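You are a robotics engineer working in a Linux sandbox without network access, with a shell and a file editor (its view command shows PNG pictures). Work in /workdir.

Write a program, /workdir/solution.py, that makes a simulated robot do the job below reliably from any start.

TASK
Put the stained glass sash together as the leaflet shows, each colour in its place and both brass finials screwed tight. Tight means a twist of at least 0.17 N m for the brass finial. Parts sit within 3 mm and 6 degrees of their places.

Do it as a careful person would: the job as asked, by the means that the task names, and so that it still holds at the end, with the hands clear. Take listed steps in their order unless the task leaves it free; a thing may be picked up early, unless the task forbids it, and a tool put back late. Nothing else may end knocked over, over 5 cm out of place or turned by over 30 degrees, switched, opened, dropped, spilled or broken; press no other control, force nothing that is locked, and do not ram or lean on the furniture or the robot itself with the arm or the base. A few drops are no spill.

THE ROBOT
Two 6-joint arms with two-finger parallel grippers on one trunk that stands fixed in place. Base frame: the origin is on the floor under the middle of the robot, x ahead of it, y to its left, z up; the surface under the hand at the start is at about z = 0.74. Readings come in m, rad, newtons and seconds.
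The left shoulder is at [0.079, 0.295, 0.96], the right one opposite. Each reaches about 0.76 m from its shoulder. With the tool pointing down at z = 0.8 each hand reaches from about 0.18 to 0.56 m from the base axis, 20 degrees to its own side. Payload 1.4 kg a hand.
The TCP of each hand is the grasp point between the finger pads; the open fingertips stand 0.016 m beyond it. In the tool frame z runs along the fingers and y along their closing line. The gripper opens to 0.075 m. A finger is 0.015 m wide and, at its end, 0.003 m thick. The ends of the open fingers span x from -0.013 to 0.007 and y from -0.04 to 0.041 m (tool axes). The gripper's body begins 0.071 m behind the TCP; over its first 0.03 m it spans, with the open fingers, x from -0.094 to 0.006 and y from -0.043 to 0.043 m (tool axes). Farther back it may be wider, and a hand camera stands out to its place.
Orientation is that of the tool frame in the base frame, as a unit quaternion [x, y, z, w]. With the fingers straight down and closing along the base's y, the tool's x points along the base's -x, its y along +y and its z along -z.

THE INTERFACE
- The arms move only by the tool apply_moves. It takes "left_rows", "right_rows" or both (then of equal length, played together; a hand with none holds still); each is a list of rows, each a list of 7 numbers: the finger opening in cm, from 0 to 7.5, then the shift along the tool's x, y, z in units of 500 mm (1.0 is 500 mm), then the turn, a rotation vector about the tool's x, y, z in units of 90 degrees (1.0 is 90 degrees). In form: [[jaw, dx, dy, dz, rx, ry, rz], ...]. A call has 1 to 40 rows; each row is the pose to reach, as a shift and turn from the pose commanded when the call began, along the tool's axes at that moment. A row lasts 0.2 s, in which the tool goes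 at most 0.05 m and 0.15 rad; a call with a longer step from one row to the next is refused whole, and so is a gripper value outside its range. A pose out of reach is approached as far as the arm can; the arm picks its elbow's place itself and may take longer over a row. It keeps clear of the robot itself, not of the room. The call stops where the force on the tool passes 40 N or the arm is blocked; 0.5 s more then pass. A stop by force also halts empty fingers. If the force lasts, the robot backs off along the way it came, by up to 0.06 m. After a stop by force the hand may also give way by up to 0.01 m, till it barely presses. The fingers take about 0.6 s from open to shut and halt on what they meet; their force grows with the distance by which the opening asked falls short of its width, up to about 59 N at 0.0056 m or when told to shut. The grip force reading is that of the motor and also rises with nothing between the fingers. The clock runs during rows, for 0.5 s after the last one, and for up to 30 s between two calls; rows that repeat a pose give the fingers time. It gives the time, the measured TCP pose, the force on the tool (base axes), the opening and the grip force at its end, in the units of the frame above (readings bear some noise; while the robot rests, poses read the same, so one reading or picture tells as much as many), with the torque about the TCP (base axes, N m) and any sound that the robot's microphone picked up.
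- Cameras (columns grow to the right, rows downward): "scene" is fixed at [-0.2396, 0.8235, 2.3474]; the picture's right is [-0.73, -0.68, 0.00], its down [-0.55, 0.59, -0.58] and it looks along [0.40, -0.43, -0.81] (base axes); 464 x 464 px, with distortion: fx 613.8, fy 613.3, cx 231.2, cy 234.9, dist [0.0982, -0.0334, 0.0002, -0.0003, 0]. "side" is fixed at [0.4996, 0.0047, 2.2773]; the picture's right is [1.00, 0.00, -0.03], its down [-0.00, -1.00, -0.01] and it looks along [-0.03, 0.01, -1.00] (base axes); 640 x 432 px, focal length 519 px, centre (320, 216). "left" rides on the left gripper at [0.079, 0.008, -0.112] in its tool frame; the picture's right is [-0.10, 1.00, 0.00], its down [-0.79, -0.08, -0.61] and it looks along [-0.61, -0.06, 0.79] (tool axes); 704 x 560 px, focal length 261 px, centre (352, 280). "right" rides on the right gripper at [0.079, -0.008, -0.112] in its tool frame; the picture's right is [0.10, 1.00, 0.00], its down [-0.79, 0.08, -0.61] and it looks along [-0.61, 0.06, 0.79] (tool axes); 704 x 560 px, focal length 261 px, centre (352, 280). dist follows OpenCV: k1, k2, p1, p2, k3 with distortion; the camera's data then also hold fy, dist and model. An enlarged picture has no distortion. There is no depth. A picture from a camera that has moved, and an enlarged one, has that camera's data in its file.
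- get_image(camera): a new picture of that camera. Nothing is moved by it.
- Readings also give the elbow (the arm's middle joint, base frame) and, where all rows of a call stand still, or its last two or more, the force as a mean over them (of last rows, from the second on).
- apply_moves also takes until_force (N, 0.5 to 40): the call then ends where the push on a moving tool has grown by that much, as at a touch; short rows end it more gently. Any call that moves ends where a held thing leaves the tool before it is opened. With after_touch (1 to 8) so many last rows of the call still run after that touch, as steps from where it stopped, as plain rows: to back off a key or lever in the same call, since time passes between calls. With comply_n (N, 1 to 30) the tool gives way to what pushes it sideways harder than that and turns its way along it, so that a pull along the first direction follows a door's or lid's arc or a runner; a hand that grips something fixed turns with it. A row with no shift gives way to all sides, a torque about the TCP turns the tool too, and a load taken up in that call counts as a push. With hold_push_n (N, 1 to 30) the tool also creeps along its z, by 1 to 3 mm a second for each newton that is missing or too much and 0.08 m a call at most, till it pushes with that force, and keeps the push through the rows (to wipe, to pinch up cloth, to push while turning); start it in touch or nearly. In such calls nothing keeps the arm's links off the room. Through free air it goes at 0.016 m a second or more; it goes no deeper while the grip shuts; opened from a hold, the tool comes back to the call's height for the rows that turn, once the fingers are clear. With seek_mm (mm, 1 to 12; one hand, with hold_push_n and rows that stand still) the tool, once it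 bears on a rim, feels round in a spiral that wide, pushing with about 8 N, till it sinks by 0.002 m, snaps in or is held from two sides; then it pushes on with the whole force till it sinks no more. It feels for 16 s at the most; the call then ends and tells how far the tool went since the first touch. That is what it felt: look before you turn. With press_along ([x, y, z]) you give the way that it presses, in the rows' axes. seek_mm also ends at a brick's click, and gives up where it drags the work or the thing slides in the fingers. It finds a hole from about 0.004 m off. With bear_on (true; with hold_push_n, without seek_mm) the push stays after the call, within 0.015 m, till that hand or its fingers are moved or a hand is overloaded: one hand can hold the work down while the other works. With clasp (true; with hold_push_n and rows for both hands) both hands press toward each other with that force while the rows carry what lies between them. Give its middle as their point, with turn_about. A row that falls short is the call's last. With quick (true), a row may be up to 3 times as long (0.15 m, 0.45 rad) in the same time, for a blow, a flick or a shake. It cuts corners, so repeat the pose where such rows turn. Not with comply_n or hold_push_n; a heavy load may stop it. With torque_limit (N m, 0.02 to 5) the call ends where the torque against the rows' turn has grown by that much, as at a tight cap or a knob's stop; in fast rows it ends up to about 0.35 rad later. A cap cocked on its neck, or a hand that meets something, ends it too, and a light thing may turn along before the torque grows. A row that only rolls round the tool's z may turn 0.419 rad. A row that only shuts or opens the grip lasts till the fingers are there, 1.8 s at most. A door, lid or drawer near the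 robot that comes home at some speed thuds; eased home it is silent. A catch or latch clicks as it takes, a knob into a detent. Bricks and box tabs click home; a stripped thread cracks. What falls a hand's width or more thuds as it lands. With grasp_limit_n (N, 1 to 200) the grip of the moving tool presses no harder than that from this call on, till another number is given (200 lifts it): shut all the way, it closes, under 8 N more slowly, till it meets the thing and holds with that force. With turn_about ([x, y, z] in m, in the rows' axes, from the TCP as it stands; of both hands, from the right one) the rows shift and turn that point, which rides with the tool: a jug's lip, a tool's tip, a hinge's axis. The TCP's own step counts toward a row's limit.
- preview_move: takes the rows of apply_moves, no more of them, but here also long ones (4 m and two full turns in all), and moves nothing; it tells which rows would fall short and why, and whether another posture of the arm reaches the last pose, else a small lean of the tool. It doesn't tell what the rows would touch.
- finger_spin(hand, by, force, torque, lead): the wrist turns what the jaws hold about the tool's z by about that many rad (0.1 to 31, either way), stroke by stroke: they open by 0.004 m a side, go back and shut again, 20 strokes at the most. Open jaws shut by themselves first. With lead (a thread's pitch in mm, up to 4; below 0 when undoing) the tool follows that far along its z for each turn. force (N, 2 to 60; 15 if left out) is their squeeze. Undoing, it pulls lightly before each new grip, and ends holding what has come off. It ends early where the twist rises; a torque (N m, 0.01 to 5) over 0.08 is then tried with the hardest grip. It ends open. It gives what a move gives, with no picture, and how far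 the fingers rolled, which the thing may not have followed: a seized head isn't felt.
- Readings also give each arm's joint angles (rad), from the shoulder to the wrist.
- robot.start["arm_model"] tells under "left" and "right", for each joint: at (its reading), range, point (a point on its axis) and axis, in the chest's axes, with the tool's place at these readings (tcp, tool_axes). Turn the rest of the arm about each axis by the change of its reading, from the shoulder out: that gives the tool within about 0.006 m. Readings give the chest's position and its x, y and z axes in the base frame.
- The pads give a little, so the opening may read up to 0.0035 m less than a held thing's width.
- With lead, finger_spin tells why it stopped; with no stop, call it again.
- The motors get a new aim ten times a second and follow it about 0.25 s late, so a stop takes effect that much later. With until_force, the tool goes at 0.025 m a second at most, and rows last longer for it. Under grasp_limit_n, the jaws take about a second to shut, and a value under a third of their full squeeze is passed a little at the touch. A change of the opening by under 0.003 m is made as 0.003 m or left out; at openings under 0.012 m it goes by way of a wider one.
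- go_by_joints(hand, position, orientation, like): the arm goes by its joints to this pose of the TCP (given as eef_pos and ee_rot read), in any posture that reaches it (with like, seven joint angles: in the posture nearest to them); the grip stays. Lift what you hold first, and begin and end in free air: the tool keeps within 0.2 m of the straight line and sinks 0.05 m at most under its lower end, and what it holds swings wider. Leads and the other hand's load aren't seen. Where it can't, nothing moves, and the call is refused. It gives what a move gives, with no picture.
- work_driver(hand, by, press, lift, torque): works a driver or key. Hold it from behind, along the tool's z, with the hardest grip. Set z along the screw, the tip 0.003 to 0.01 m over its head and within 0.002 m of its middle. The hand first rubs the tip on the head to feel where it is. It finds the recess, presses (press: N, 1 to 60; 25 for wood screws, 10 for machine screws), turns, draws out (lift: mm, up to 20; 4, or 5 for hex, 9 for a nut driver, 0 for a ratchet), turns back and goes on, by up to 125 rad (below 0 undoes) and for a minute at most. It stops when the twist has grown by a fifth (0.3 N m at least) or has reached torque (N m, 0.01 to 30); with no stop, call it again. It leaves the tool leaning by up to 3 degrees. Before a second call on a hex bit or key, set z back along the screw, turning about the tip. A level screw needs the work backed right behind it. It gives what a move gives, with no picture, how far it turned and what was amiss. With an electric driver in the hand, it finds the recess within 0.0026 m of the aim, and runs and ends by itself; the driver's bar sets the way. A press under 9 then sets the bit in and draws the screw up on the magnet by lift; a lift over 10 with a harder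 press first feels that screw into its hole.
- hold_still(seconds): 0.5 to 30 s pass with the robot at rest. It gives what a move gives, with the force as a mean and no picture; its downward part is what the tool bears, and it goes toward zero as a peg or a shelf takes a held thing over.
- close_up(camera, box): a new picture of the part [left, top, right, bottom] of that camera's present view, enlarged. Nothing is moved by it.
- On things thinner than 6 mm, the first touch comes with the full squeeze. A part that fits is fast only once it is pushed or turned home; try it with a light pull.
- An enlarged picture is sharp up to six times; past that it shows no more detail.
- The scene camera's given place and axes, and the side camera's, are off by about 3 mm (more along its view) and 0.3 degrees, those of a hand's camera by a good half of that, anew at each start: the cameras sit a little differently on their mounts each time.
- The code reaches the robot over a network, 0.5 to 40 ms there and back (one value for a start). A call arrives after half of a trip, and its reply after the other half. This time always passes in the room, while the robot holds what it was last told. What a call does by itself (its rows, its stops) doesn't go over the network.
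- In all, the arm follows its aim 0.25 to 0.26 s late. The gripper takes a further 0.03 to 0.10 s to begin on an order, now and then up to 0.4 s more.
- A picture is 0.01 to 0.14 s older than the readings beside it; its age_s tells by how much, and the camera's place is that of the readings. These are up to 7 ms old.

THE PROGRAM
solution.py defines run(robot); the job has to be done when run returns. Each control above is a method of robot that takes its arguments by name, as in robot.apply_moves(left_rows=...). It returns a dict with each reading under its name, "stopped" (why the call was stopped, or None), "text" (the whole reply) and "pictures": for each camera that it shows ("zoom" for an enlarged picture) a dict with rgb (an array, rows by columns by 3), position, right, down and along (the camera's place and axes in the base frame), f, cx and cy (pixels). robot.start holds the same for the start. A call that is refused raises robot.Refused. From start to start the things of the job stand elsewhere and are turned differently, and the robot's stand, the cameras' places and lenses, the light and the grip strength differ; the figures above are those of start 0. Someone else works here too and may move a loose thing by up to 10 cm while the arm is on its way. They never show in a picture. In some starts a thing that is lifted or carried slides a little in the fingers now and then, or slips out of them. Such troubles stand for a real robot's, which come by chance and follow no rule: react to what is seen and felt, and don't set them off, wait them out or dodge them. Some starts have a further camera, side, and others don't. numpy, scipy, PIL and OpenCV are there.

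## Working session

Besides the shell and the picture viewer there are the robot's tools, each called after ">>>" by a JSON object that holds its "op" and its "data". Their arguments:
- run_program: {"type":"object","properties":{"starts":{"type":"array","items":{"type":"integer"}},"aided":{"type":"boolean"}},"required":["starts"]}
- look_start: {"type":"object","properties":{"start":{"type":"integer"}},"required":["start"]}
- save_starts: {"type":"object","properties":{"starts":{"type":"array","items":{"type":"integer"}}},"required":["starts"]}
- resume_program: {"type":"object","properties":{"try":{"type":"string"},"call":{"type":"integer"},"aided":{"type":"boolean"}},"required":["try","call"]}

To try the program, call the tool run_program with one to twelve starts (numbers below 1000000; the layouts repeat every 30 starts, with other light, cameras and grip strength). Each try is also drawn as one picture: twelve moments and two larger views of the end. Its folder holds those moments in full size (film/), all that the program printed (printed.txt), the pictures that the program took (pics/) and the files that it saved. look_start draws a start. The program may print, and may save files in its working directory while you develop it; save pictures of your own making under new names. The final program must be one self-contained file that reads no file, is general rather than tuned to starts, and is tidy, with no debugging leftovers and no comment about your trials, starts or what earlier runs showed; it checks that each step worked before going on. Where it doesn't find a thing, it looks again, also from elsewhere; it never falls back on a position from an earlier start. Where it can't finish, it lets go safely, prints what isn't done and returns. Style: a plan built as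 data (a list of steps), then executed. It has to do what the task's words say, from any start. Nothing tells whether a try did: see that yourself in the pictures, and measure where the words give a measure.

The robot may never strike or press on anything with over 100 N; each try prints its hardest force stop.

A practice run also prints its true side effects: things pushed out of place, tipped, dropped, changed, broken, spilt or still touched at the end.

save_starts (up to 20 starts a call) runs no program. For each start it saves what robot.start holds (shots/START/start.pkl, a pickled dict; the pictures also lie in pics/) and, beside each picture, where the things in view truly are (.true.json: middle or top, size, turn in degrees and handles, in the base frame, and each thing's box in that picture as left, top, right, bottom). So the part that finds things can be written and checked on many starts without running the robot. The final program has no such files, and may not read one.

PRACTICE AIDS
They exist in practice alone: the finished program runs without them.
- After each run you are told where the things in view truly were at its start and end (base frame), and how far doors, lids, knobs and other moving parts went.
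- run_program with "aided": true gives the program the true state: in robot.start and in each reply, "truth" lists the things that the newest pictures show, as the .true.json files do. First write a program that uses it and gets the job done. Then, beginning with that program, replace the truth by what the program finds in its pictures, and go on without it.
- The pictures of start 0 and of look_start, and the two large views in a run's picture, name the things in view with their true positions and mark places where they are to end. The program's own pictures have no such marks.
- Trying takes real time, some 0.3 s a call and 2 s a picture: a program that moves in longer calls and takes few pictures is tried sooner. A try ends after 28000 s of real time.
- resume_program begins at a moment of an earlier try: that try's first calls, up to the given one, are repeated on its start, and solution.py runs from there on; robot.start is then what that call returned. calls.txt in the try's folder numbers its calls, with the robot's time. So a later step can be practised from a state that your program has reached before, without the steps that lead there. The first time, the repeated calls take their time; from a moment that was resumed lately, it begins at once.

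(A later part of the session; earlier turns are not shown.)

```bash
cd /workdir && cat src/h_hands.py src/i_plan.py
```

```text
# ---------------------------------------------------------------------------------------------------------------------
# Looking and moving about.

REST = np.array([-0.6, -0.1, 1.3, 1.45, np.pi / 2, 0])
TRAVEL_PACE = 0.042


class Lost(Trouble):
    def __init__(self, body):
        super().__init__(f"the {body} isn't where it was")
        self.body = body


def corners(*bodies):
    return np.vstack([apply(body.pose(), body.shape.box) for body in bodies])


def unsettle(body, mm):
    """Allows that a body has shifted by about so many mm: between the fingers, with its holder, or on the table."""
    if isinstance(body.carrier, Arm):
        body.loosen(doubt([mm, 0.1 * mm, mm], [0.2 * mm, 1.2 * mm, 0.2 * mm]), inverse(body.relative()))
    elif body.carrier:
        body.loosen(doubt([0.3, 0.2, 0.1], 0.2) * max(1, mm))
        unsettle(body.carrier, mm)
    else:
        body.loosen(table_doubt(body.pose(), mm, min(mm * 0.05 / body.shape.radius, 30)))


class Hands:
    def __init__(self, robot):
        self.robot, self.scene = robot, Scene(robot)
        self.arms = self.scene.arms

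    def picture(self, camera, points=None, border=0.02):
        """A view from a camera, enlarged to the points and a border round them."""
        whole = camera.whole
        corner, size = np.zeros(2), whole.size
        if points is not None:
            pixels, depths = whole.project(points)
            reach = border * whole.f / max(depths.min(), 0.05)
            low, high = np.clip([pixels.min(axis=0) - reach, pixels.max(axis=0) + reach], 0, whole.size)
            size = whole.size * np.clip(np.max((high - low) / whole.size), 1 / 6, 1)
            corner = np.clip((low + high - size) / 2, 0, whole.size - size)
        if size[0] > 0.8 * whole.size[0] and camera.carrier:
            reply, name = self.robot.get_image(camera=camera.kind), camera.kind
        else:
            reply, name = self.robot.close_up(camera=camera.kind, box=np.r_[corner, corner + size].astype(int).tolist()), "zoom"
        return View(reply["pictures"][name], camera)

    def locate(self, bodies, arms, spots=None, leeway=0.7, needed=1.0):
        """Looks at bodies, or at spots of them, and corrects the model. They are expected to have shifted by a leeway (mm).
        The first body has to be seen; the others may lie out of sight."""
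        scene = self.scene
        views = [self.picture(arm.camera, spot) for arm in arms for spot in spots or [corners(*bodies)]]
        before, tried = scene.save(), []
        for mm in (leeway, 4, 11):
            for body in bodies:
                unsettle(body, mm)
            supports = fit(scene, views, scene.bodies)
            shares = [certainty(supports, body) if body in supports or body is bodies[0] else 2.1 for body in bodies]
            tried.append((np.mean(shares) - 0.1 * len(tried) - 9 * (min(shares) < needed), shares, scene.save()))
            scene.restore(before)
            if min(shares) > 2:
                break
        _, shares, after = max(tried, key=lambda result: result[0])
        if min(shares) < needed:
            raise Lost(bodies[np.argmin(shares)])
        scene.restore(after)

    def travel(self, arm, goal, alone=False):
        """Goes to a posture through free air; the other arm makes way if it has to."""
        other = arm.other
        if np.isnan(goal).any():
            raise Trouble(f"the {arm} can't reach that far")
        if np.abs(goal - arm.q).max() < 0.02:
            return
        if arm.astray:
            arm.resume()
        way = np.linspace(arm.q, goal, 8)[1:]
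        if not alone and arm_gaps(arm, way, other.balls()).min() < ARMS_APART + 0.045 and not self.scene.held(other):
            self.travel(other, REST, alone=True)
        arm.follow(find_path(self.scene, arm, goal), TRAVEL_PACE)

    def withdraw(self, arm, way):
        """Backs an open hand off in a straight line till nothing is between its fingers."""
        tools = shift(np.arange(0.02, 0.15, 0.01)[:, None] * way) @ arm.pose()
        q = arm.solve(tools, margin=0.4)
        reached = ~np.isnan(q).any(axis=1)
        if reached.any():
            clear = hand_gaps(arm, q[reached], 0, self.scene.poses()) > 0.015
            arm.glide(tools[reached][clear.argmax() if clear.any() else -1])

    def watch(self, arm, points, busy=(), along=None, distances=(0.25, 0.3, 0.35, 0.42)):
        """Brings a hand's camera to where it sees the points, best along a line, clear of the other arm's busy postures."""
        scene, other, target = self.scene, arm.other, points.mean(axis=0)
        heading, dip, distance, roll, aside = grid(np.arange(0, 360, 15) * DEG, np.array([15, 30, 45, 60, 80]) * DEG, distances,
                                                   (-0.9, -0.45, 0, 0.45, 0.9), (0, 15 * DEG)).T
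        eyes = shift(target) @ turn(Z, heading) @ turn(Y, np.pi / 2 + dip) @ shift(-distance[:, None] * Z)
        q = arm.solve(eyes @ turn(Z, roll) @ turn(Y, aside) @ shift(-arm.camera.local[:3, 3]), margin=1.5)
        q = np.vstack([q[~np.isnan(q).any(axis=1)], arm.q])
        cameras = arm.links(q)[:, 6] @ arm.camera.local
        sights = apply(inverse(cameras), [target])[:, 0]
        costs = 3 * np.linalg.norm(sights, axis=1) + 0.15 * np.linalg.norm(q - arm.q, axis=1) + 0.2 * np.any(q != arm.q, axis=1)
        costs[(unit(sights) @ unit(np.array([0, -0.45, 1])) < 0.93) | (sights[:, 2] < 0.8 * min(distances) - 0.03)] = np.inf
        if along is not None:
            costs += 2 * (1 - (unit(target - cameras[:, :3, 3]) @ along) ** 2)
        hiding, standing = other.balls(), scene.poses()
        balls = np.vstack([hiding, *[other.balls(posture) for posture in busy if not np.isnan(posture).any()]])
        for k in np.argsort(costs)[:np.isfinite(costs).sum()]:
            eye = cameras[k, :3, 3]
            if (np.mean(ball_hits(eye, points - eye, hiding) > 1) > 0.7 and arm_gaps(arm, q[k][None], balls)[0] > ARMS_APART + 0.005
                    and hand_gaps(arm, q[k][None], arm.width, standing)[0] > 0.02):
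                self.travel(arm, q[k], alone=True)
                return [arm]
        return []


# ---------------------------------------------------------------------------------------------------------------------
# The steps of the leaflet. A part's seat lies at x along the frame and z above the table. The other numbers are heights
# over the seat: at 'entry' the part first meets the frame, at 'inside' it can't catch on anything any more, and from
# 'fall' on it may be let go, where the wedge-shaped fingers can't follow it down between the uprights. All in mm.
# A finial's seat is the start of its thread.

Step = namedtuple("Step", "kind x z entry inside fall")
RAIL_SURFACE, THREAD = STILE_TOP + 20, 5.8
STEPS = [
    *[Step("upright", x, 9, 17, 9, 0) for x in (-MORTISE_X, MORTISE_X)],
    *[Step(colour + " pane", x, 26, 137, 129, 48) for colour, x in (("blue", BAY_X), ("red", 0), ("blue", -BAY_X))],
    *[Step("cross bar", x, 86.7, 76.3, 68, 30) for x in (-BAY_X, 0, BAY_X)],
    *[Step(colour + " pane", x, 97.4, 65.6, 58, 0) for colour, x in (("yellow", BAY_X), ("green", 0), ("yellow", -BAY_X))],
    Step("head rail", 0, STILE_TOP, 32, 3.5, 0),
    *[Step("finial", x, RAIL_SURFACE + THREAD, 6.2, 2.7, 0) for x in (-STUD_X, STUD_X)],
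]


def seat_of(step, height=0.0):
    return shift([step.x * MM, 0, step.z * MM + height])


def twists_of(kind):
    """The turns about the upright axis that leave a part as it is."""
    return turn(Z, np.arange(0, 360, 15 if kind == "finial" else 180) * DEG)


# ---------------------------------------------------------------------------------------------------------------------
# Planning, on tables of poses: which hand takes a part and how, and what has to be moved first to bring it in reach.

Carry = namedtuple("Carry", "body arm grasp goal cost")
Placed = namedtuple("Placed", "shape name")
LEVEL_LOADS, FIXTURES = ("frame", "rack"), ("rack", "block", "leaflet")


def slides(body, grasp):
    """Whether a load is slid over the table, as the grasp couldn't hold it level."""
    return body.kind in LEVEL_LOADS and grasp.widths < 0.025


def lift_of(body):
    return 0.024 if isinstance(body.carrier, Body) else 0.008


def moved(standing, body, T):
    """The poses after a body has been put at T, along with what it carries."""
    change = T @ inverse(standing[body])
    riders = [b for b, P in standing.items() if b is body or isinstance(b, Body) and b.rides_on(body)
              and np.allclose(inverse(standing[body]) @ P, inverse(body.pose()) @ b.pose(), atol=0.01)]
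    return {**standing, **{b: change @ standing[b] for b in riders}}


def without(standing, body):
    return {b: T for b, T in standing.items() if not (isinstance(b, Body) and b.rides_on(body))}


def built_before(step):
    """The frame and the parts that are in it when a step begins, in the frame's axes."""
    return {Placed(SHAPES["frame"], None): np.eye(4), **{Placed(SHAPES[s.kind], s): seat_of(s) for s in STEPS[:STEPS.index(step)]}}


def lowest_heights(step, grasps, opening):
    """For each grasp (in the seat's axes), how near to the seat the hand can bring the part; infinite if not near enough."""
    heights = np.r_[np.arange(0, step.fall + 1, 2), np.linspace(step.fall + 8, step.entry + 20, 3)] * MM
    built, hand = built_before(step), hand_balls(opening)
    free = np.ones(len(grasps), bool)
    lowest = np.full(len(grasps), np.inf)
    for height in heights[::-1]:
        free[free] = gaps(apply(seat_of(step, height) @ grasps[free], hand[:, :3]), hand[:, 3], built) > 1.5 * MM
        lowest[free & (height <= step.fall * MM)] = height
    return lowest


def stroke_angles(arm, seat):
    """The longest clockwise run of angles, 200 degrees at the most, at which a hand can hold a finial on its stud."""
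    angles = np.arange(360, -360, -5) * DEG
    q = arm.solve(seat @ shift([[-THREAD * MM * Z], [0.03 * Z]]) @ turn(Z, angles) @ FINIAL_GRASP)
    able = np.flatnonzero(np.isfinite(posture_costs(q)).all(axis=0))
    run = max(np.split(able, np.flatnonzero(np.diff(able) > 1) + 1), key=len)
    spare = max(0, len(run) - 41) // 2
    return angles[run[spare:len(run) - spare]]


class Planner:
    def __init__(self, scene, frame):
        self.scene, self.frame, self.falls, self.seats, self.site = scene, frame, {}, {}, np.eye(4)
        self.random, self.variety = np.random.default_rng(0), 0.0

    def taking_costs(self, arm, body, grasps, standing, costs, enough):
        """The cost of each grasp for taking a body; varied after a failure, so that another way gets its turn."""
        costs = costs + self.random.uniform(0, self.variety, len(costs))
        return reach_costs(arm, standing[body], grasps, standing, lift_of(body), costs, enough)

    def seat_costs(self, arm, step, site):
        """The cost of each twist and grasp of the part for setting it into the frame at that site."""
        grasps = GRASPS[step.kind]
        poses, square = twists_of(step.kind)[:, None] @ grasps.poses, ~grasps.rough
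        if step not in self.falls:
            self.falls[step] = np.full(poses.shape[:2], np.inf)
            falls = lowest_heights(step, poses[:, square].reshape(-1, 4, 4), grasps.widths[square].max() + 4 * MM)
            self.falls[step][:, square] = falls.reshape(len(poses), -1)
        if not np.array_equal(site, self.site):
            self.site, self.seats = site, {}
        if (arm, step) not in self.seats:
            liking = {"head rail": 15 * np.abs(grasps.points[:, 0]), "upright": 8 * grasps.points[:, 2], "finial": grasps.poses[:, 2, 2] + 1}
            costs = grasps.costs + liking.get(step.kind, 0) + 80 * self.falls[step]
            able = np.isfinite(costs)
            heights = np.array([self.falls[step][able], np.full(able.sum(), (step.entry + 22) * MM)])
            q = arm.solve(site @ shift(heights[..., None] * Z) @ seat_of(step) @ poses[able], margin=1.3)
            costs[able] += posture_costs(q).max(axis=0) + 0.1 * np.nan_to_num(np.abs(q[0, :, 4] - np.pi / 2))
            self.seats[arm, step] = costs
        return self.seats[arm, step]

    def fitting(self, step, part, standing):
        """The best way to take a part and set it into the frame, or None."""
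        site, grasps, twists, ways = standing[self.frame], GRASPS[part.kind], twists_of(part.kind), []
        for arm in self.scene.arms:
            costs = self.seat_costs(arm, step, site)
            least = costs.min(axis=0)
            costs = costs + self.taking_costs(arm, part, grasps, standing, least, 4) - np.where(np.isfinite(least), least, 0)
            twist, k = np.unravel_index(np.argsort(costs, axis=None)[:min(16, np.isfinite(costs).sum())], costs.shape)
            if len(k):
                q = arm.solve(site @ seat_of(step, step.entry * MM) @ twists[twist] @ grasps.poses[k], margin=0)
                free = hand_gaps(arm, q, grasps.widths[k], without(standing, part)) > 0
                ways += [Carry(part, arm, chosen(grasps, j), twists[i], costs[i, j]) for i, j in zip(twist[free], k[free])]
        return min(ways, key=lambda way: way.cost, default=None)

    def level_path(self, arm, body, grasp, standing, goal):
        """Poses along which a heavy body can be carried level to the goal, or None."""
        start, others = standing[body], without(standing, body)
        load, step, share = load_points(self.scene, body), as_twist(inverse(start) @ goal), np.linspace(0, 1, 25)
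        leads = (1, 2, 0.5) if abs(step[5]) > 0.3 else (1,)
        for height, lead in itertools.product((0.001,) if slides(body, grasp) else (0.008, 0.045, 0.07, 0.1), leads):
            poses = shift(height * Z) @ start @ shift(np.outer(share, step[:3])) @ turn(Z, share ** lead * step[5])
            q = arm.solve(poses @ grasp.poses)
            if np.isnan(q).any() or np.abs(np.diff(q, axis=0)).max() > 0.5:
                continue
            room = np.minimum(gaps(apply(poses, load), 0, others), hand_gaps(arm, q, grasp.widths, others, 0.02))
            if np.all(room > np.minimum(0.012, np.minimum(room[0] + 0.03 * share, room[-1] + 0.03 * share[::-1]) - 3 * MM)):
                return poses
        return None

    def carrying(self, body, standing, goals, worth=lambda goal: 0, grasps=None, enough=1):
        """The best way to carry a body to one of the first few goals that will do; worth(goal) is the cost of leaving it there."""
        grasps, takes, found = grasps or GRASPS[body.kind], [], []
        for arm in self.scene.arms:
            costs = self.taking_costs(arm, body, grasps, standing, grasps.costs, 40)
            able = np.flatnonzero(np.isfinite(costs))
            if len(able) and len(goals):
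                q = arm.solve(goals[:, None] @ grasps.poses[able[::1 + len(able) * len(goals) // 8000]])
                takes.append((arm, costs, np.isfinite(posture_costs(q)).any(axis=1)))
        for k in np.flatnonzero(np.any([reach for _, _, reach in takes] or [[False]], axis=0))[:50]:
            after, ways = moved(standing, body, goals[k]), []
            for arm, costs, reach in takes:
                total = reach_costs(arm, goals[k], grasps, after, 0.02, costs, 6) if reach[k] else []
                ways += [Carry(body, arm, chosen(grasps, j), goals[k], total[j]) for j in np.flatnonzero(np.isfinite(total))]
            further = worth(goals[k]) if ways else np.inf
            for way in sorted(ways, key=lambda way: way.cost)[:8] if np.isfinite(further) else []:
                if body.kind not in LEVEL_LOADS or self.level_path(way.arm, body, way.grasp, standing, way.goal) is not None:
                    found.append(way._replace(cost=way.cost + further))
                    break
            if len(found) >= enough:
                break
        return min(found, key=lambda way: way.cost, default=None)

    def free_places(self, body, rest, worlds):
        """Poses on the table that keep clear of everything in each of these worlds; the handier ones first."""
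        spots = grid(np.arange(0.24, 0.62, 0.02), np.arange(-0.56, 0.57, 0.02), [TABLE_Z])
        goals = (shift(spots) @ turn(Z, self.random.uniform(0, 2 * np.pi, (4, len(spots))))).reshape(-1, 4, 4) @ rest
        points = apply(goals, body.shape.skin[::1 + len(body.shape.skin) // 30])
        goals[:, 2, 3] += TABLE_Z - points[..., 2].min(axis=1)
        points[..., 2] = TABLE_Z + 4 * MM
        room = np.min([gaps(points, 0.02, without(world, body)) + 0.02 for world in worlds], axis=0)
        reach = np.min([np.abs(np.linalg.norm(goals[:, :2, 3] - arm_base(hand)[:2], axis=1) - 0.37) for hand in SIDE], axis=0)
        costs = 4 * reach - 20 * room + np.abs(goals[:, 1, 3]) + self.random.uniform(0, 0.4, len(goals))
        usable = np.flatnonzero((room > 0.022) & (self.scene.inside_table(points).min(axis=1) > 0.03))
        return goals[usable[np.argsort(costs[usable])]]

    def errand(self, step, part, now, later, reserved):
        """A move, to be made now, that brings a part nearer to being fitted when the table looks as it will later."""
        def fitted_from(goal):
            way = self.fitting(step, part, {**later, part: goal})
            return way.cost if way else np.inf

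        def taken_from(goal):
            return min(self.taking_costs(arm, part, grasps, {**now, part: goal}, np.where(grasps.rough, np.inf, grasps.costs), 2).min()
                       for arm in fitters)

        grasps = GRASPS[part.kind]
        fitters = [arm for arm in self.scene.arms if np.isfinite(self.seat_costs(arm, step, later[self.frame])).any()]
        rest = rest_of(part.kind, now[part]) if part.kind == "finial" else np.eye(4)
        goals = self.free_places(part, rest, [now, {**later, **reserved}])
        near = [np.linalg.norm(goals[:, :2, 3] - arm_base(arm.hand)[:2], axis=1) < 0.53 for arm in fitters]
        move = self.carrying(part, now, goals[np.any(near, axis=0)], fitted_from, enough=3)
        if not move:
            goals = self.free_places(part, rest, [now])
            near = [np.linalg.norm(goals[:, :2, 3] - arm_base(arm.hand)[:2], axis=1) < 0.53 for arm in fitters]
            move = self.carrying(part, now, goals[np.any(near, axis=0)], taken_from, enough=3)
        return move

    def station(self, rack, jobs, standing):
        """The nearest place for a rack from which its panes can be fitted with ease, or else the first few of them."""
        nearer, aside, yaw = grid(np.arange(0, 0.22, 0.01), np.arange(-0.09, 0.091, 0.015), (-0.25, 0, 0.25)).T
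        order = np.argsort(np.hypot(nearer, 1.3 * aside) + 0.1 * np.abs(yaw))
        goals = (shift(np.column_stack([-nearer, aside, 0 * yaw])) @ standing[rack] @ turn(Z, yaw))[order]
        points = apply(goals, rack.shape.skin[::4])
        goals = goals[(gaps(points, 0, without(standing, rack)) > 0.015) & (self.scene.inside_table(points).min(axis=1) > 0.02)]
        easy = []
        for step, pane in jobs:
            able = {arm: np.isfinite(self.seat_costs(arm, step, standing[self.frame])).any(axis=0) for arm in self.scene.arms}
            easy.append(np.any([(posture_costs(arm.solve(goals[:, None] @ pane.relative() @ GRASPS[pane.kind].poses[k][::1 + k.sum() // 20]))
                                 < 0.1).any(axis=1) for arm, k in able.items()], axis=0))
        for count in range(len(jobs), 0, -1):
            for goal in goals[np.all(easy[:count], axis=0)][:60:2]:
                if all(self.fitting(step, pane, moved(standing, rack, goal)) for step, pane in jobs[:count]):
                    return goal
        return None

    def sliding(self, rack, standing, goals):
        """A way to slide a rack to one of the goals; where its cleats are out of reach, to draw it nearer by the top of a pane."""
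        hooks, T = GRASPS["hooked pane"], standing[rack]
        hooks = chosen(hooks, gaps(apply(T, hooks.points)[:, None], 0, standing) < 0)
        nearer = T @ shift(np.outer((0.07, 0.055, 0.04), -np.sign(T[0, 1]) * Y))
        nearer = nearer[gaps(apply(nearer, rack.shape.skin), 0, without(standing, rack)) > 0.01]
        far = goals[0, 0, 3] < T[0, 3] - 0.04
        return self.carrying(rack, standing, goals) or far and self.carrying(rack, standing, nearer, grasps=hooks)

    def jobs(self, steps, standing):
        """Gives each step its part: of a kind, the farther left a part stands, the farther left its seat."""
        parts = {}
        for kind in {step.kind for step in steps}:
            loose = sorted((body for body in self.scene.all(kind) if body.carrier is not self.frame), key=lambda b: standing[b][1, 3])
            parts.update(zip(sorted((step for step in steps if step.kind == kind), key=lambda step: step.x), loose))
        return [(step, parts[step]) for step in steps]

    def targets(self, site, jobs, now):
        """Where the frame and the racks have to go, as far as they aren't there, and the room to be kept free for that."""
        targets, reserved = {}, {}
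        fixed = {body: T for body, T in moved(now, self.frame, site).items() if body.kind in FIXTURES + ("frame",) or body.carrier}
        if site is not now[self.frame]:
            targets[self.frame] = reserved[Placed(self.frame.shape, 0)] = site
        for rack in self.scene.all("rack"):
            panes = [(step, pane) for step, pane in jobs if pane.carrier is rack]
            goal = None if all(self.fitting(step, pane, fixed) for step, pane in panes) else self.station(rack, panes, fixed)
            if goal is not None:
                targets[rack] = goal
                reserved.update({Placed(rack.shape, (rack, k)): T for k, T in enumerate(between(now[rack], goal, 3))})
        return targets, reserved

    def heavy_move(self, body, goal, now):
        if body is not self.frame:
            return self.sliding(body, now, goal[None])
        is_empty = not any(other.carrier is body for other in self.scene.bodies)
        return self.carrying(body, now, goal @ twists_of("frame")[:1 + is_empty], enough=2)

    def preparation(self, site, jobs, now):
        """The moves that make room, bring the parts in reach and the frame to the site, and how many steps are left in doubt."""
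        (targets, reserved), moves, stuck = self.targets(site, jobs, now), [], set()
        while True:
            later, move, blocked = dict(now), None, []
            for body, goal in targets.items():
                later = moved(later, body, goal)
            for step, part in jobs:
                in_the_way = not part.carrier and gaps(apply(now[part], part.shape.skin)[None], 0, reserved)[0] < 0.014
                if part not in stuck and (in_the_way or not self.fitting(step, part, later)):
                    move = not part.carrier and sum(m.body is part for m in moves) < 3 and self.errand(step, part, now, later, reserved)
                    if move:
                        break
                    stuck.add(part)
                blocked += [part] * bool(in_the_way)
                later[part] = site @ seat_of(step)
            for body, goal in reversed(targets.items()):
                if not move and gaps(apply(goal, body.shape.skin)[None], 0, without(now, body))[0] > 8 * MM:
                    move = self.heavy_move(body, goal, now)
            if not move or len(moves) > 16:
                return moves, len(jobs) if self.frame in targets else len(stuck) + 2 * len(targets)
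            if move.body in targets and not (move.grasp.rough and move.body.kind == "rack"):
                targets.pop(move.body)
                reserved = {key: T for key, T in reserved.items() if key.name not in ((move.body, 0), (move.body, 1), (move.body, 2))}
            if move.body.kind in LEVEL_LOADS or blocked:
                stuck = set()
            moves.append(move)
            now = moved(now, move.body, site if move.body is self.frame else move.goal)

    def sites(self, standing):
        """Places for the frame, the most promising first."""
        x, y, yaw = grid(np.arange(0.33, 0.455, 0.01), np.arange(-0.1, 0.101, 0.0125), np.arange(70, 111, 10) * DEG).T
        sites = shift(np.column_stack([x, y, 0 * x + TABLE_Z])) @ turn(Z, yaw)
        points = apply(sites, self.frame.shape.skin[self.frame.shape.skin[:, 2] < 0.01][::2])
        costs = 12 * np.abs(x - 0.37) + 6 * np.abs(y) + 1.5 * np.abs(yaw - np.pi / 2)
        costs[self.scene.inside_table(points).min(axis=1) < 0.02] = np.inf
        for body, T in without(standing, self.frame).items():
            if body.carrier is None:
                room = gaps(points, 0.02, {body: T}) + 0.02
                costs += np.where(room < 0.012, np.inf, 30 * (0.05 - room)) if body.kind in FIXTURES else 0.4 * (room < 0.012) + 0.3 * (room < 0.035)
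        tried = np.zeros((0, 3))
        for k in np.argsort(costs)[:np.isfinite(costs).sum()]:
            if np.all(np.linalg.norm((tried - [x[k], y[k], yaw[k]]) * [1, 1, 0.12], axis=1) > 0.024):
                tried = np.vstack([tried, [x[k], y[k], yaw[k]]])
                yield sites[k]

    def serves(self, site, steps):
        """Whether the seats of these steps are in reach with the frame at that site, and the finials can be turned there."""
        arms = self.scene.arms
        return (all(any(len(stroke_angles(arm, site @ seat_of(step))) > 15 for arm in arms) for step in STEPS[-2:])
                and all(any(np.isfinite(self.seat_costs(arm, step, site)).any() for arm in arms) for step in steps))

    def best_preparation(self, steps, earlier_site):
        """A site for the frame, and the moves that make everything ready for these steps there."""
        now, plans = self.scene.poses(), []
        sites = (site for site in itertools.chain([now[self.frame], earlier_site], self.sites(now)) if self.serves(site, steps))
        for site in itertools.islice(sites, 8):
            moves, doubtful = self.preparation(site, self.jobs(steps, now), now)
            plans.append((doubtful, site, moves))
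            if not doubtful:
                break
        if not plans:
            raise Trouble("there is no room for the frame")
        return min(plans, key=lambda plan: plan[0])[1:]
```

```bash
cd /workdir && cat src/j_survey.py src/k_work.py
```

```text
# ---------------------------------------------------------------------------------------------------------------------
# Finding the things on the table.

THINGS = ["frame", "rack", "rack", "block", "head rail"] + 3 * ["cross bar"] + 2 * ["finial"]
LOOKOUTS = np.array([[0.1, -0.3, 1.7, 1.5, np.pi / 2, 0], [0.6, 0, 1.45, 1.5, np.pi / 2, 0], [-0.1, 0.45, 1, 1.5, np.pi / 2, -0.5],
                     [-0.75, 0.3, 1.1, 1.5, np.pi / 2, -0.9], [0.9, 0.4, 1.05, 1.5, np.pi / 2, -0.5],
                     [-0.3, 0.5, 0.95, 1.5, np.pi / 2, 0.6], [0.3, 0.5, 0.95, 1.5, np.pi / 2, 0.4],
                     [-0.35, 0.05, 1.35, 1.5, np.pi / 2, -0.2]])
LIKELY, PROVEN = 0.35, 0.38


class Surveyor(Hands):
    def __init__(self, robot):
        super().__init__(robot)
        self.missing, self.marks = [], []
        for kind in THINGS:
            base = Body(self.scene.filter, kind, None, np.eye(4), doubt(0, 0))
            self.missing.append([base] + [Body(self.scene.filter, name, base, local, doubt([1, 0.4, 0.2], [1.2, 0.4, 1]))
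                                          for name, local in CONTENTS.get(kind, [])])

    def lose(self, body):
        """Takes a body out of the scene, with all that it carries, to be searched for."""
        group = [body] + [other for other in self.scene.bodies if other.carrier is body]
        self.scene.bodies = [other for other in self.scene.bodies if other not in group]
        self.missing.append(group)

    def overview(self, arm):
        """A whole view from a hand's camera, fitted to the known bodies, and the materials of its pixels; None if it doesn't fit."""
        view, before = self.picture(arm.camera), self.scene.save()
        if arm.camera.table_colour is None:
            arm.camera.table_colour = table_colour(view)
        supports = fit(self.scene, [view], self.scene.bodies)
        if supports and np.median(list(supports.values())) < PROVEN:
            self.scene.restore(before)
            return view, None
        labels = materials_in(view)
        self.marks.append(at_points(view, labels, SPOTS, UNKNOWN))
        trusted = np.array(self.marks[min(2, len(self.marks) // 3):])
        self.scene.table = ConvexHull(largest_patch((trusted == TABLE).any(axis=0))[:, :2]).equations
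        return view, labels

    def prove(self, template, view, T):
        """Looks closely at a likely pose, and adds the group to the scene if its edges are there."""
        scene, group, base, before = self.scene, template.group, template.group[0], self.scene.save()
        close = self.picture(view.camera, apply(T, template.corners))
        labels = materials_in(close)
        if template.radius < 0.05:
            T = template.refined(scene, close, labels, T)
        base.put(None, at_rest(base.kind, T @ template.rest), table_doubt(template.rest, 60, 12))
        for pane in group[1:] if base.kind == "rack" else []:
            pane.kind = glass_of(close, labels, pane.pose())
        scene.bodies += group
        supports = fit(scene, [view, close], group, within=min(0.012, template.radius / 12))
        if min(supports.get(base, 0), np.mean([supports.get(body, 0) for body in group])) > PROVEN:
            return True
        scene.restore(before)
        return False

    def look_for_missing(self, arm, fallen):
        """Searches a hand's view for what is missing; what has fallen may lie in any way."""
        view, labels = self.overview(arm)
        absent = set()
        for group in list(self.missing) if labels is not None else []:
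            kind = group[0].kind
            for rest in RESTS.get(kind, [np.eye(4)])[:None if fallen else 1] if kind not in absent else []:
                template = Template(group, rest)
                found = template.search(self.scene, view, labels) if template.radius > 0.05 or self.scene.bodies else []
                if any(score > LIKELY and self.prove(template, view, T) for score, T in found):
                    self.missing.remove(group)
                    break
            else:
                absent.add(kind)

    def look_round(self, least, fallen):
        """Looks from one place after another till nothing is missing."""
        for number, (posture, arm) in enumerate(itertools.product(LOOKOUTS, self.arms)):
            if number >= least and not self.missing:
                return
            self.travel(arm, posture)
            self.look_for_missing(arm, fallen)
        if self.missing:
            raise Trouble("not found: " + ", ".join(group[0].kind for group in self.missing))

    def survey(self):
        """Finds the table, the things on it and the leaflet's stand, which hides a patch of the table."""
        self.look_round(8, False)
        marks = np.array(self.marks[2:])
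        patch = largest_patch((marks == PAPER).any(axis=0) & (marks != TABLE).all(axis=0) & (self.scene.inside_table(SPOTS) > 0))
        if len(patch) > 50:
            hull = ConvexHull(patch[:, :2])
            front = np.argmin(np.ptp(patch[hull.simplices, 1], axis=1) * hull.equations[:, 0])
            yaw = np.arctan2(hull.equations[front, 0], -hull.equations[front, 1])
            T = shift(patch[hull.simplices[front, 0]]) @ turn(Z, yaw)
            x, y, _ = apply(inverse(T), patch).T
            self.scene.add("leaflet", None, T @ shift((x[y < 0.04].min() + x[y < 0.04].max()) / 2 * X), doubt(0, 0))


# ---------------------------------------------------------------------------------------------------------------------
# Handling: taking a part, setting it down, setting it into a seat, and screwing a finial down.

PECKS = np.array([[0, 0], [0, 0], [0.7, 0], [-0.7, 0], [0, 0.6], [0, -0.6], [1.4, 0], [-1.4, 0]]) * MM
EMPTY, STROKE_OPENING = 1.2 * MM, 36 * MM
RUNNING_GRIP, RUNNING_TWIST, FINAL_GRIP, FINAL_TWIST = 25, 0.22, 45, 0.27


def squared(body, local, grasp):
    """The pose that a body takes in the hand when the fingers press it square and into their middle."""
    across = local[1, :3]
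    if body.kind == "finial" and abs(across[2]) < 0.8:
        across = unit(across * [1, 1, 0])
    else:
        across = np.sign(across) * (np.abs(across) == np.abs(across).max())
    point, axis = apply(local, [grasp.points])[0], np.cross(local[:3, :3] @ across, Y)
    return shift(point * [1, 0, 1]) @ turn(unit(axis), np.arcsin(np.linalg.norm(axis))) @ shift(-point) @ local


def backed_off(tool, length):
    return shift(length * way_out(tool)) @ tool


class Fitting:
    """A part on its way into its seat in a holder; the twist tells which way round it goes in."""

    def __init__(self, step, arm, part, holder, twist):
        self.step, self.arm, self.part, self.holder, self.twist = step, arm, part, holder, twist
        self.entry, self.inside, self.lever = step.entry * MM, step.inside * MM, max(0.03, part.shape.box[:, 0].max())

    def seat(self, height=0.0):
        return self.holder.pose() @ seat_of(self.step, height) @ self.twist

    def tool(self, height, aside=(0, 0)):
        return self.seat(height) @ shift([*aside, 0]) @ inverse(self.part.relative())

    def foot(self):
        return self.part.relative()[:3, 3]

    def height(self):
        return (inverse(self.seat()) @ self.part.pose())[2, 3]

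    def release(self):
        """The height down to which the hand can follow the part."""
        grasp, fall = self.twist @ inverse(self.part.relative()), self.step.fall * MM
        return fall and min(lowest_heights(self.step, grasp[None], self.arm.width + 3 * MM)[0], fall)

    def spots(self):
        """The places to look at closely, each as the corners of a box."""
        length = self.part.shape.box[:, 0].max()
        boxes = [span(0.02, x * MM) for x in (-STUD_X, STUD_X)] if self.step.kind == "head rail" else [(-length, length)]
        return [apply(self.seat(self.entry), grid(xs, span(0.02), (-0.005, 0.02))) for xs in boxes]


class Worker(Surveyor):
    def __init__(self, robot):
        super().__init__(robot)
        self.frame = self.missing[0][0]
        self.planner, self.origins, self.whereabouts = Planner(self.scene, self.frame), {}, {}

    def settle(self, arm, target, point=FINGERTIP, within=0.7 * MM, yaw_weight=0.04):
        """Steers till a point of the tool is over its place."""
        for _ in range(4):
            miss, twist = arm.miss(target, point), as_twist(target @ inverse(arm.pose()))[3:]
            if np.linalg.norm(miss * [1, 1, 0.25]) < within and np.linalg.norm(twist * [0.04, 0.04, yaw_weight]) < within:
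                break
            arm.steer(target, point, yaw_weight)

    def take(self, way):
        """Closes a hand on a body, looking at it on the way."""
        arm, body, grasp = way.arm, way.body, way.grasp
        if min(hand_gaps(arm, arm.q[None], opening, self.scene.poses())[0] for opening in (0, grasp.openings)) < 8 * MM:
            self.travel(arm, REST)
        arm.jaw = arm.width = grasp.openings
        self.travel(arm, arm.solve(backed_off(body.pose() @ grasp.poses, 0.045), margin=0.7))
        for length in (0.016, 0):
            expected = inverse(arm.pose()) @ body.pose() @ grasp.poses
            self.locate([body], [arm], [apply(body.pose(), grasp.points + grid(*[span(min(0.12, 2 * body.shape.radius))] * 3))])
            surprise = as_twist(inverse(arm.pose() @ expected) @ body.pose() @ grasp.poses)
            if np.linalg.norm(surprise * np.repeat([1, 0.05], 3)) > 8 * MM + length / 2:
                raise Trouble(f"the {body} stands a little elsewhere")
            arm.glide(backed_off(body.pose() @ grasp.poses, length))
        self.settle(arm, body.pose() @ grasp.poses, within=1.2 * MM)
        self.origins.setdefault(body, (body.carrier, body.relative()))
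        arm.grip(0, 12 if body.kind == "rack" else 200)
        if not -3 * MM < arm.width - grasp.widths < 3 * MM + 8 * MM * grasp.rough or arm.width < EMPTY:
            arm.grip(grasp.openings)
            raise Lost(body)
        self.whereabouts[body] = [(body.carrier, body.relative())]
        local = inverse(arm.pose()) @ body.pose()
        body.put(arm, local if slides(body, grasp) else squared(body, local, grasp), doubt(0.3, 0.3))
        unsettle(body, 4 if grasp.rough else 1.5)
        if not slides(body, grasp):
            arm.burden = [(5, LINKS[5] + apply(body.relative(), [body.shape.centre])[0], MASSES[body.kind.split()[-1]])]

    def let_go(self, arm, opening):
        arm.burden = []
        arm.follow([arm.q], 0.01, learn=False)
        arm.grip(opening)

    def set_down(self, arm, tool, opening):
        """Lowers what a hand holds onto the table, lets go, and looks where it has come to rest."""
        body, tool = self.scene.held(arm), shift(-1.5 * MM * Z) @ tool
        arm.glide(tool, 0.006, learn=False)
        arm.steer(tool, FINGERTIP, learn=False)
        T = at_rest(body.kind, body.pose())
        self.let_go(arm, opening)
        body.put(None, T, table_doubt(T, 2, 2))
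        self.whereabouts.pop(body)
        self.withdraw(arm, way_out(arm.pose()))
        self.locate([body], [arm], leeway=1)

    def carry(self, way):
        """Takes a body and sets it down on the table."""
        arm, body, grasp = way.arm, way.body, way.grasp
        level = body.kind in LEVEL_LOADS
        path = self.planner.level_path(arm, body, grasp, self.scene.poses(), way.goal) if level else None
        if level and path is None:
            raise Trouble(f"there is no free way for the {body}")
        self.take(way)
        tool = way.goal @ (grasp.poses if level or grasp.rough else inverse(body.relative()))
        if level:
            arm.glide(path[0] @ grasp.poses, 0.006, learn=False)
            arm.trace(path @ grasp.poses, 0.008, learn=False)
        else:
            arm.glide(shift(0.012 * Z) @ arm.pose())
            self.travel(arm, arm.solve(shift(0.02 * Z) @ tool, margin=0.5))
            if not grasp.rough:
                self.locate([body], [arm])
                tool = way.goal @ inverse(body.relative())
        self.set_down(arm, tool, grasp.openings)

    def align(self, fitting, eyes, height):
        """Brings the part over its entry, by eye."""
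        arm = fitting.arm
        for _ in range(3):
            self.settle(arm, fitting.tool(height), fitting.foot(), 0.6 * MM, fitting.lever)
            foreseen = fitting.tool(height)
            self.locate([fitting.part, fitting.holder], eyes, fitting.spots(), leeway=0.5)
            if np.linalg.norm(apply(inverse(foreseen) @ fitting.tool(height), [fitting.foot()]) - fitting.foot()) < 1.2 * MM:
                break

    def enter(self, fitting, start, aside, pushes):
        """Lowers the part in short steps till it is inside; where it sticks, pushes and wiggles it. Tells whether it got in."""
        arm, foot, stalls = fitting.arm, fitting.foot(), 0
        self.settle(arm, fitting.tool(start, aside), foot, 0.4 * MM, fitting.lever)
        while fitting.height() > fitting.inside:
            before = fitting.height()
            caught = before < fitting.entry - 2 * MM
            if stalls < 2:
                arm.steer(fitting.tool(before - (3.5 + 2 * stalls) * MM, aside), foot, fitting.lever, learn=False)
            elif stalls < 4 and pushes or stalls < 6 and caught:
                arm.press(-min(3 * stalls - 2, 7) * Z + caught * (-1) ** stalls * min(stalls, 4) * fitting.seat()[:3, 0], foot)
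            else:
                return False
            stalls = 0 if before - fitting.height() > (1 if stalls < 2 else 2.5) * MM else stalls + 1
        return True

    def lower(self, fitting):
        """Lowers the part as far as the hand can follow it. Tells whether it got deep enough to be let go."""
        arm, end = fitting.arm, fitting.release()
        for _ in range(6):
            before = fitting.height()
            if before < end + 1.5 * MM:
                break
            arm.glide(fitting.tool(max(end, before - 0.04)), 0.007, learn=False)
            if before - fitting.height() < 1 * MM:
                arm.press(-6 * Z, fitting.foot())
                if before - fitting.height() < 2 * MM:
                    break
        return fitting.height() < max(end + 4 * MM, 0.7 * fitting.entry)

    def insert(self, fitting):
        """Brings a held part to its seat, watched by the other hand's camera, and lets it go in there. Gives the watching hands."""
        arm, part, holder = fitting.arm, fitting.part, fitting.holder
        self.travel(arm, arm.solve(fitting.tool(fitting.entry + 0.022), margin=0.5))
        busy = arm.solve(np.array([fitting.tool(fitting.entry), fitting.tool(fitting.release())]), margin=0)
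        eyes = [arm] + self.watch(arm.other, np.vstack(fitting.spots()), busy, arm.pose()[:3, 0 if part.kind == "finial" else 1])
        self.locate([part, holder], eyes, [corners(part, holder)])
        self.align(fitting, eyes, fitting.entry + (15 if fitting.step.fall or fitting.entry > 0.06 else 7) * MM)
        self.whereabouts[part].insert(0, (holder, seat_of(fitting.step) @ fitting.twist))
        start = fitting.entry + 3 * MM
        for attempt, aside in enumerate(PECKS):
            if self.enter(fitting, start, aside, attempt > 1) and self.lower(fitting):
                break
            start = min(fitting.entry, fitting.height() + 2 * MM) + 3 * MM
            arm.glide(fitting.tool(start + 2 * MM), 0.005, learn=False)
            self.locate([part, holder], eyes, fitting.spots(), leeway=1)
        else:
            raise Trouble(f"the {part} doesn't go in")
        self.let_go(arm, arm.width + 13 * MM)
        part.put(*self.whereabouts.pop(part)[0], doubt([0.5, 0.5, 3], 0.7))
        self.withdraw(arm, Z)
        return eyes

    def twist(self, arm, tools, grip, pace, torque):
        """Grips a finial, turns it through these poses and lets go. Tells whether the torque was reached on the way."""
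        self.settle(arm, tools[0], within=1 * MM)
        arm.grip(0, grip)
        if abs(arm.width - 24 * MM) > 3 * MM:
            raise Trouble("the fingers didn't close on the finial")
        try:
            arm.trace(shift(-1 * MM * Z) @ tools[1:], pace, learn=False, torque_limit=torque)
        except Stopped:
            pass
        reason = arm.reply["stopped"] or ""
        arm.grip(STROKE_OPENING)
        return "torque grew" in reason

    def screw(self, step, finial):
        """Runs a finial down its stud in strokes; once it stops on the head rail, tightens it with a slow, firm one."""
        arm, angles = max(((arm, stroke_angles(arm, self.frame.pose() @ seat_of(step))) for arm in self.arms), key=lambda pair: len(pair[1]))
        if len(angles) < 10:
            raise Trouble("no hand reaches the finial")
        fitting = Fitting(step, arm, finial, self.frame, np.eye(4))
        turns = turn(Z, angles) @ FINIAL_GRASP
        arm.jaw = arm.width = STROKE_OPENING
        self.travel(arm, arm.solve(fitting.seat(0.035) @ turns[0], margin=0.5))
        eyes = [arm] + self.watch(arm.other, fitting.spots()[0], arm.solve(fitting.seat() @ turns[::6], margin=0), arm.pose()[:3, 0])
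        self.locate([finial, self.frame], eyes, fitting.spots(), leeway=1.5)
        arm.glide(fitting.seat(fitting.height()) @ turns[0])
        stops = 0
        for _ in range(1000 // len(angles)):
            height = fitting.height()
            tools = fitting.seat(height) @ turns
            if stops and height < stops * 0.7 * MM:
                if self.twist(arm, tools[:6], FINAL_GRIP, 0.004, FINAL_TWIST):
                    return self.withdraw(arm, Z)
                stops = 0
            else:
                stops = stops + 1 if self.twist(arm, tools, RUNNING_GRIP, 0.04, RUNNING_TWIST) or height < -0.1 * MM else 0
            reached = np.argmax(np.trace(inverse(arm.pose()) @ tools, axis1=1, axis2=2))
            arm.trace(tools[reached::-1], 0.09, quick=True)
            finial.loosen(doubt([0, 0, 1], 0))
            self.locate([finial, self.frame], eyes, fitting.spots(), leeway=1)
        raise Trouble("the finial doesn't get tight")
```

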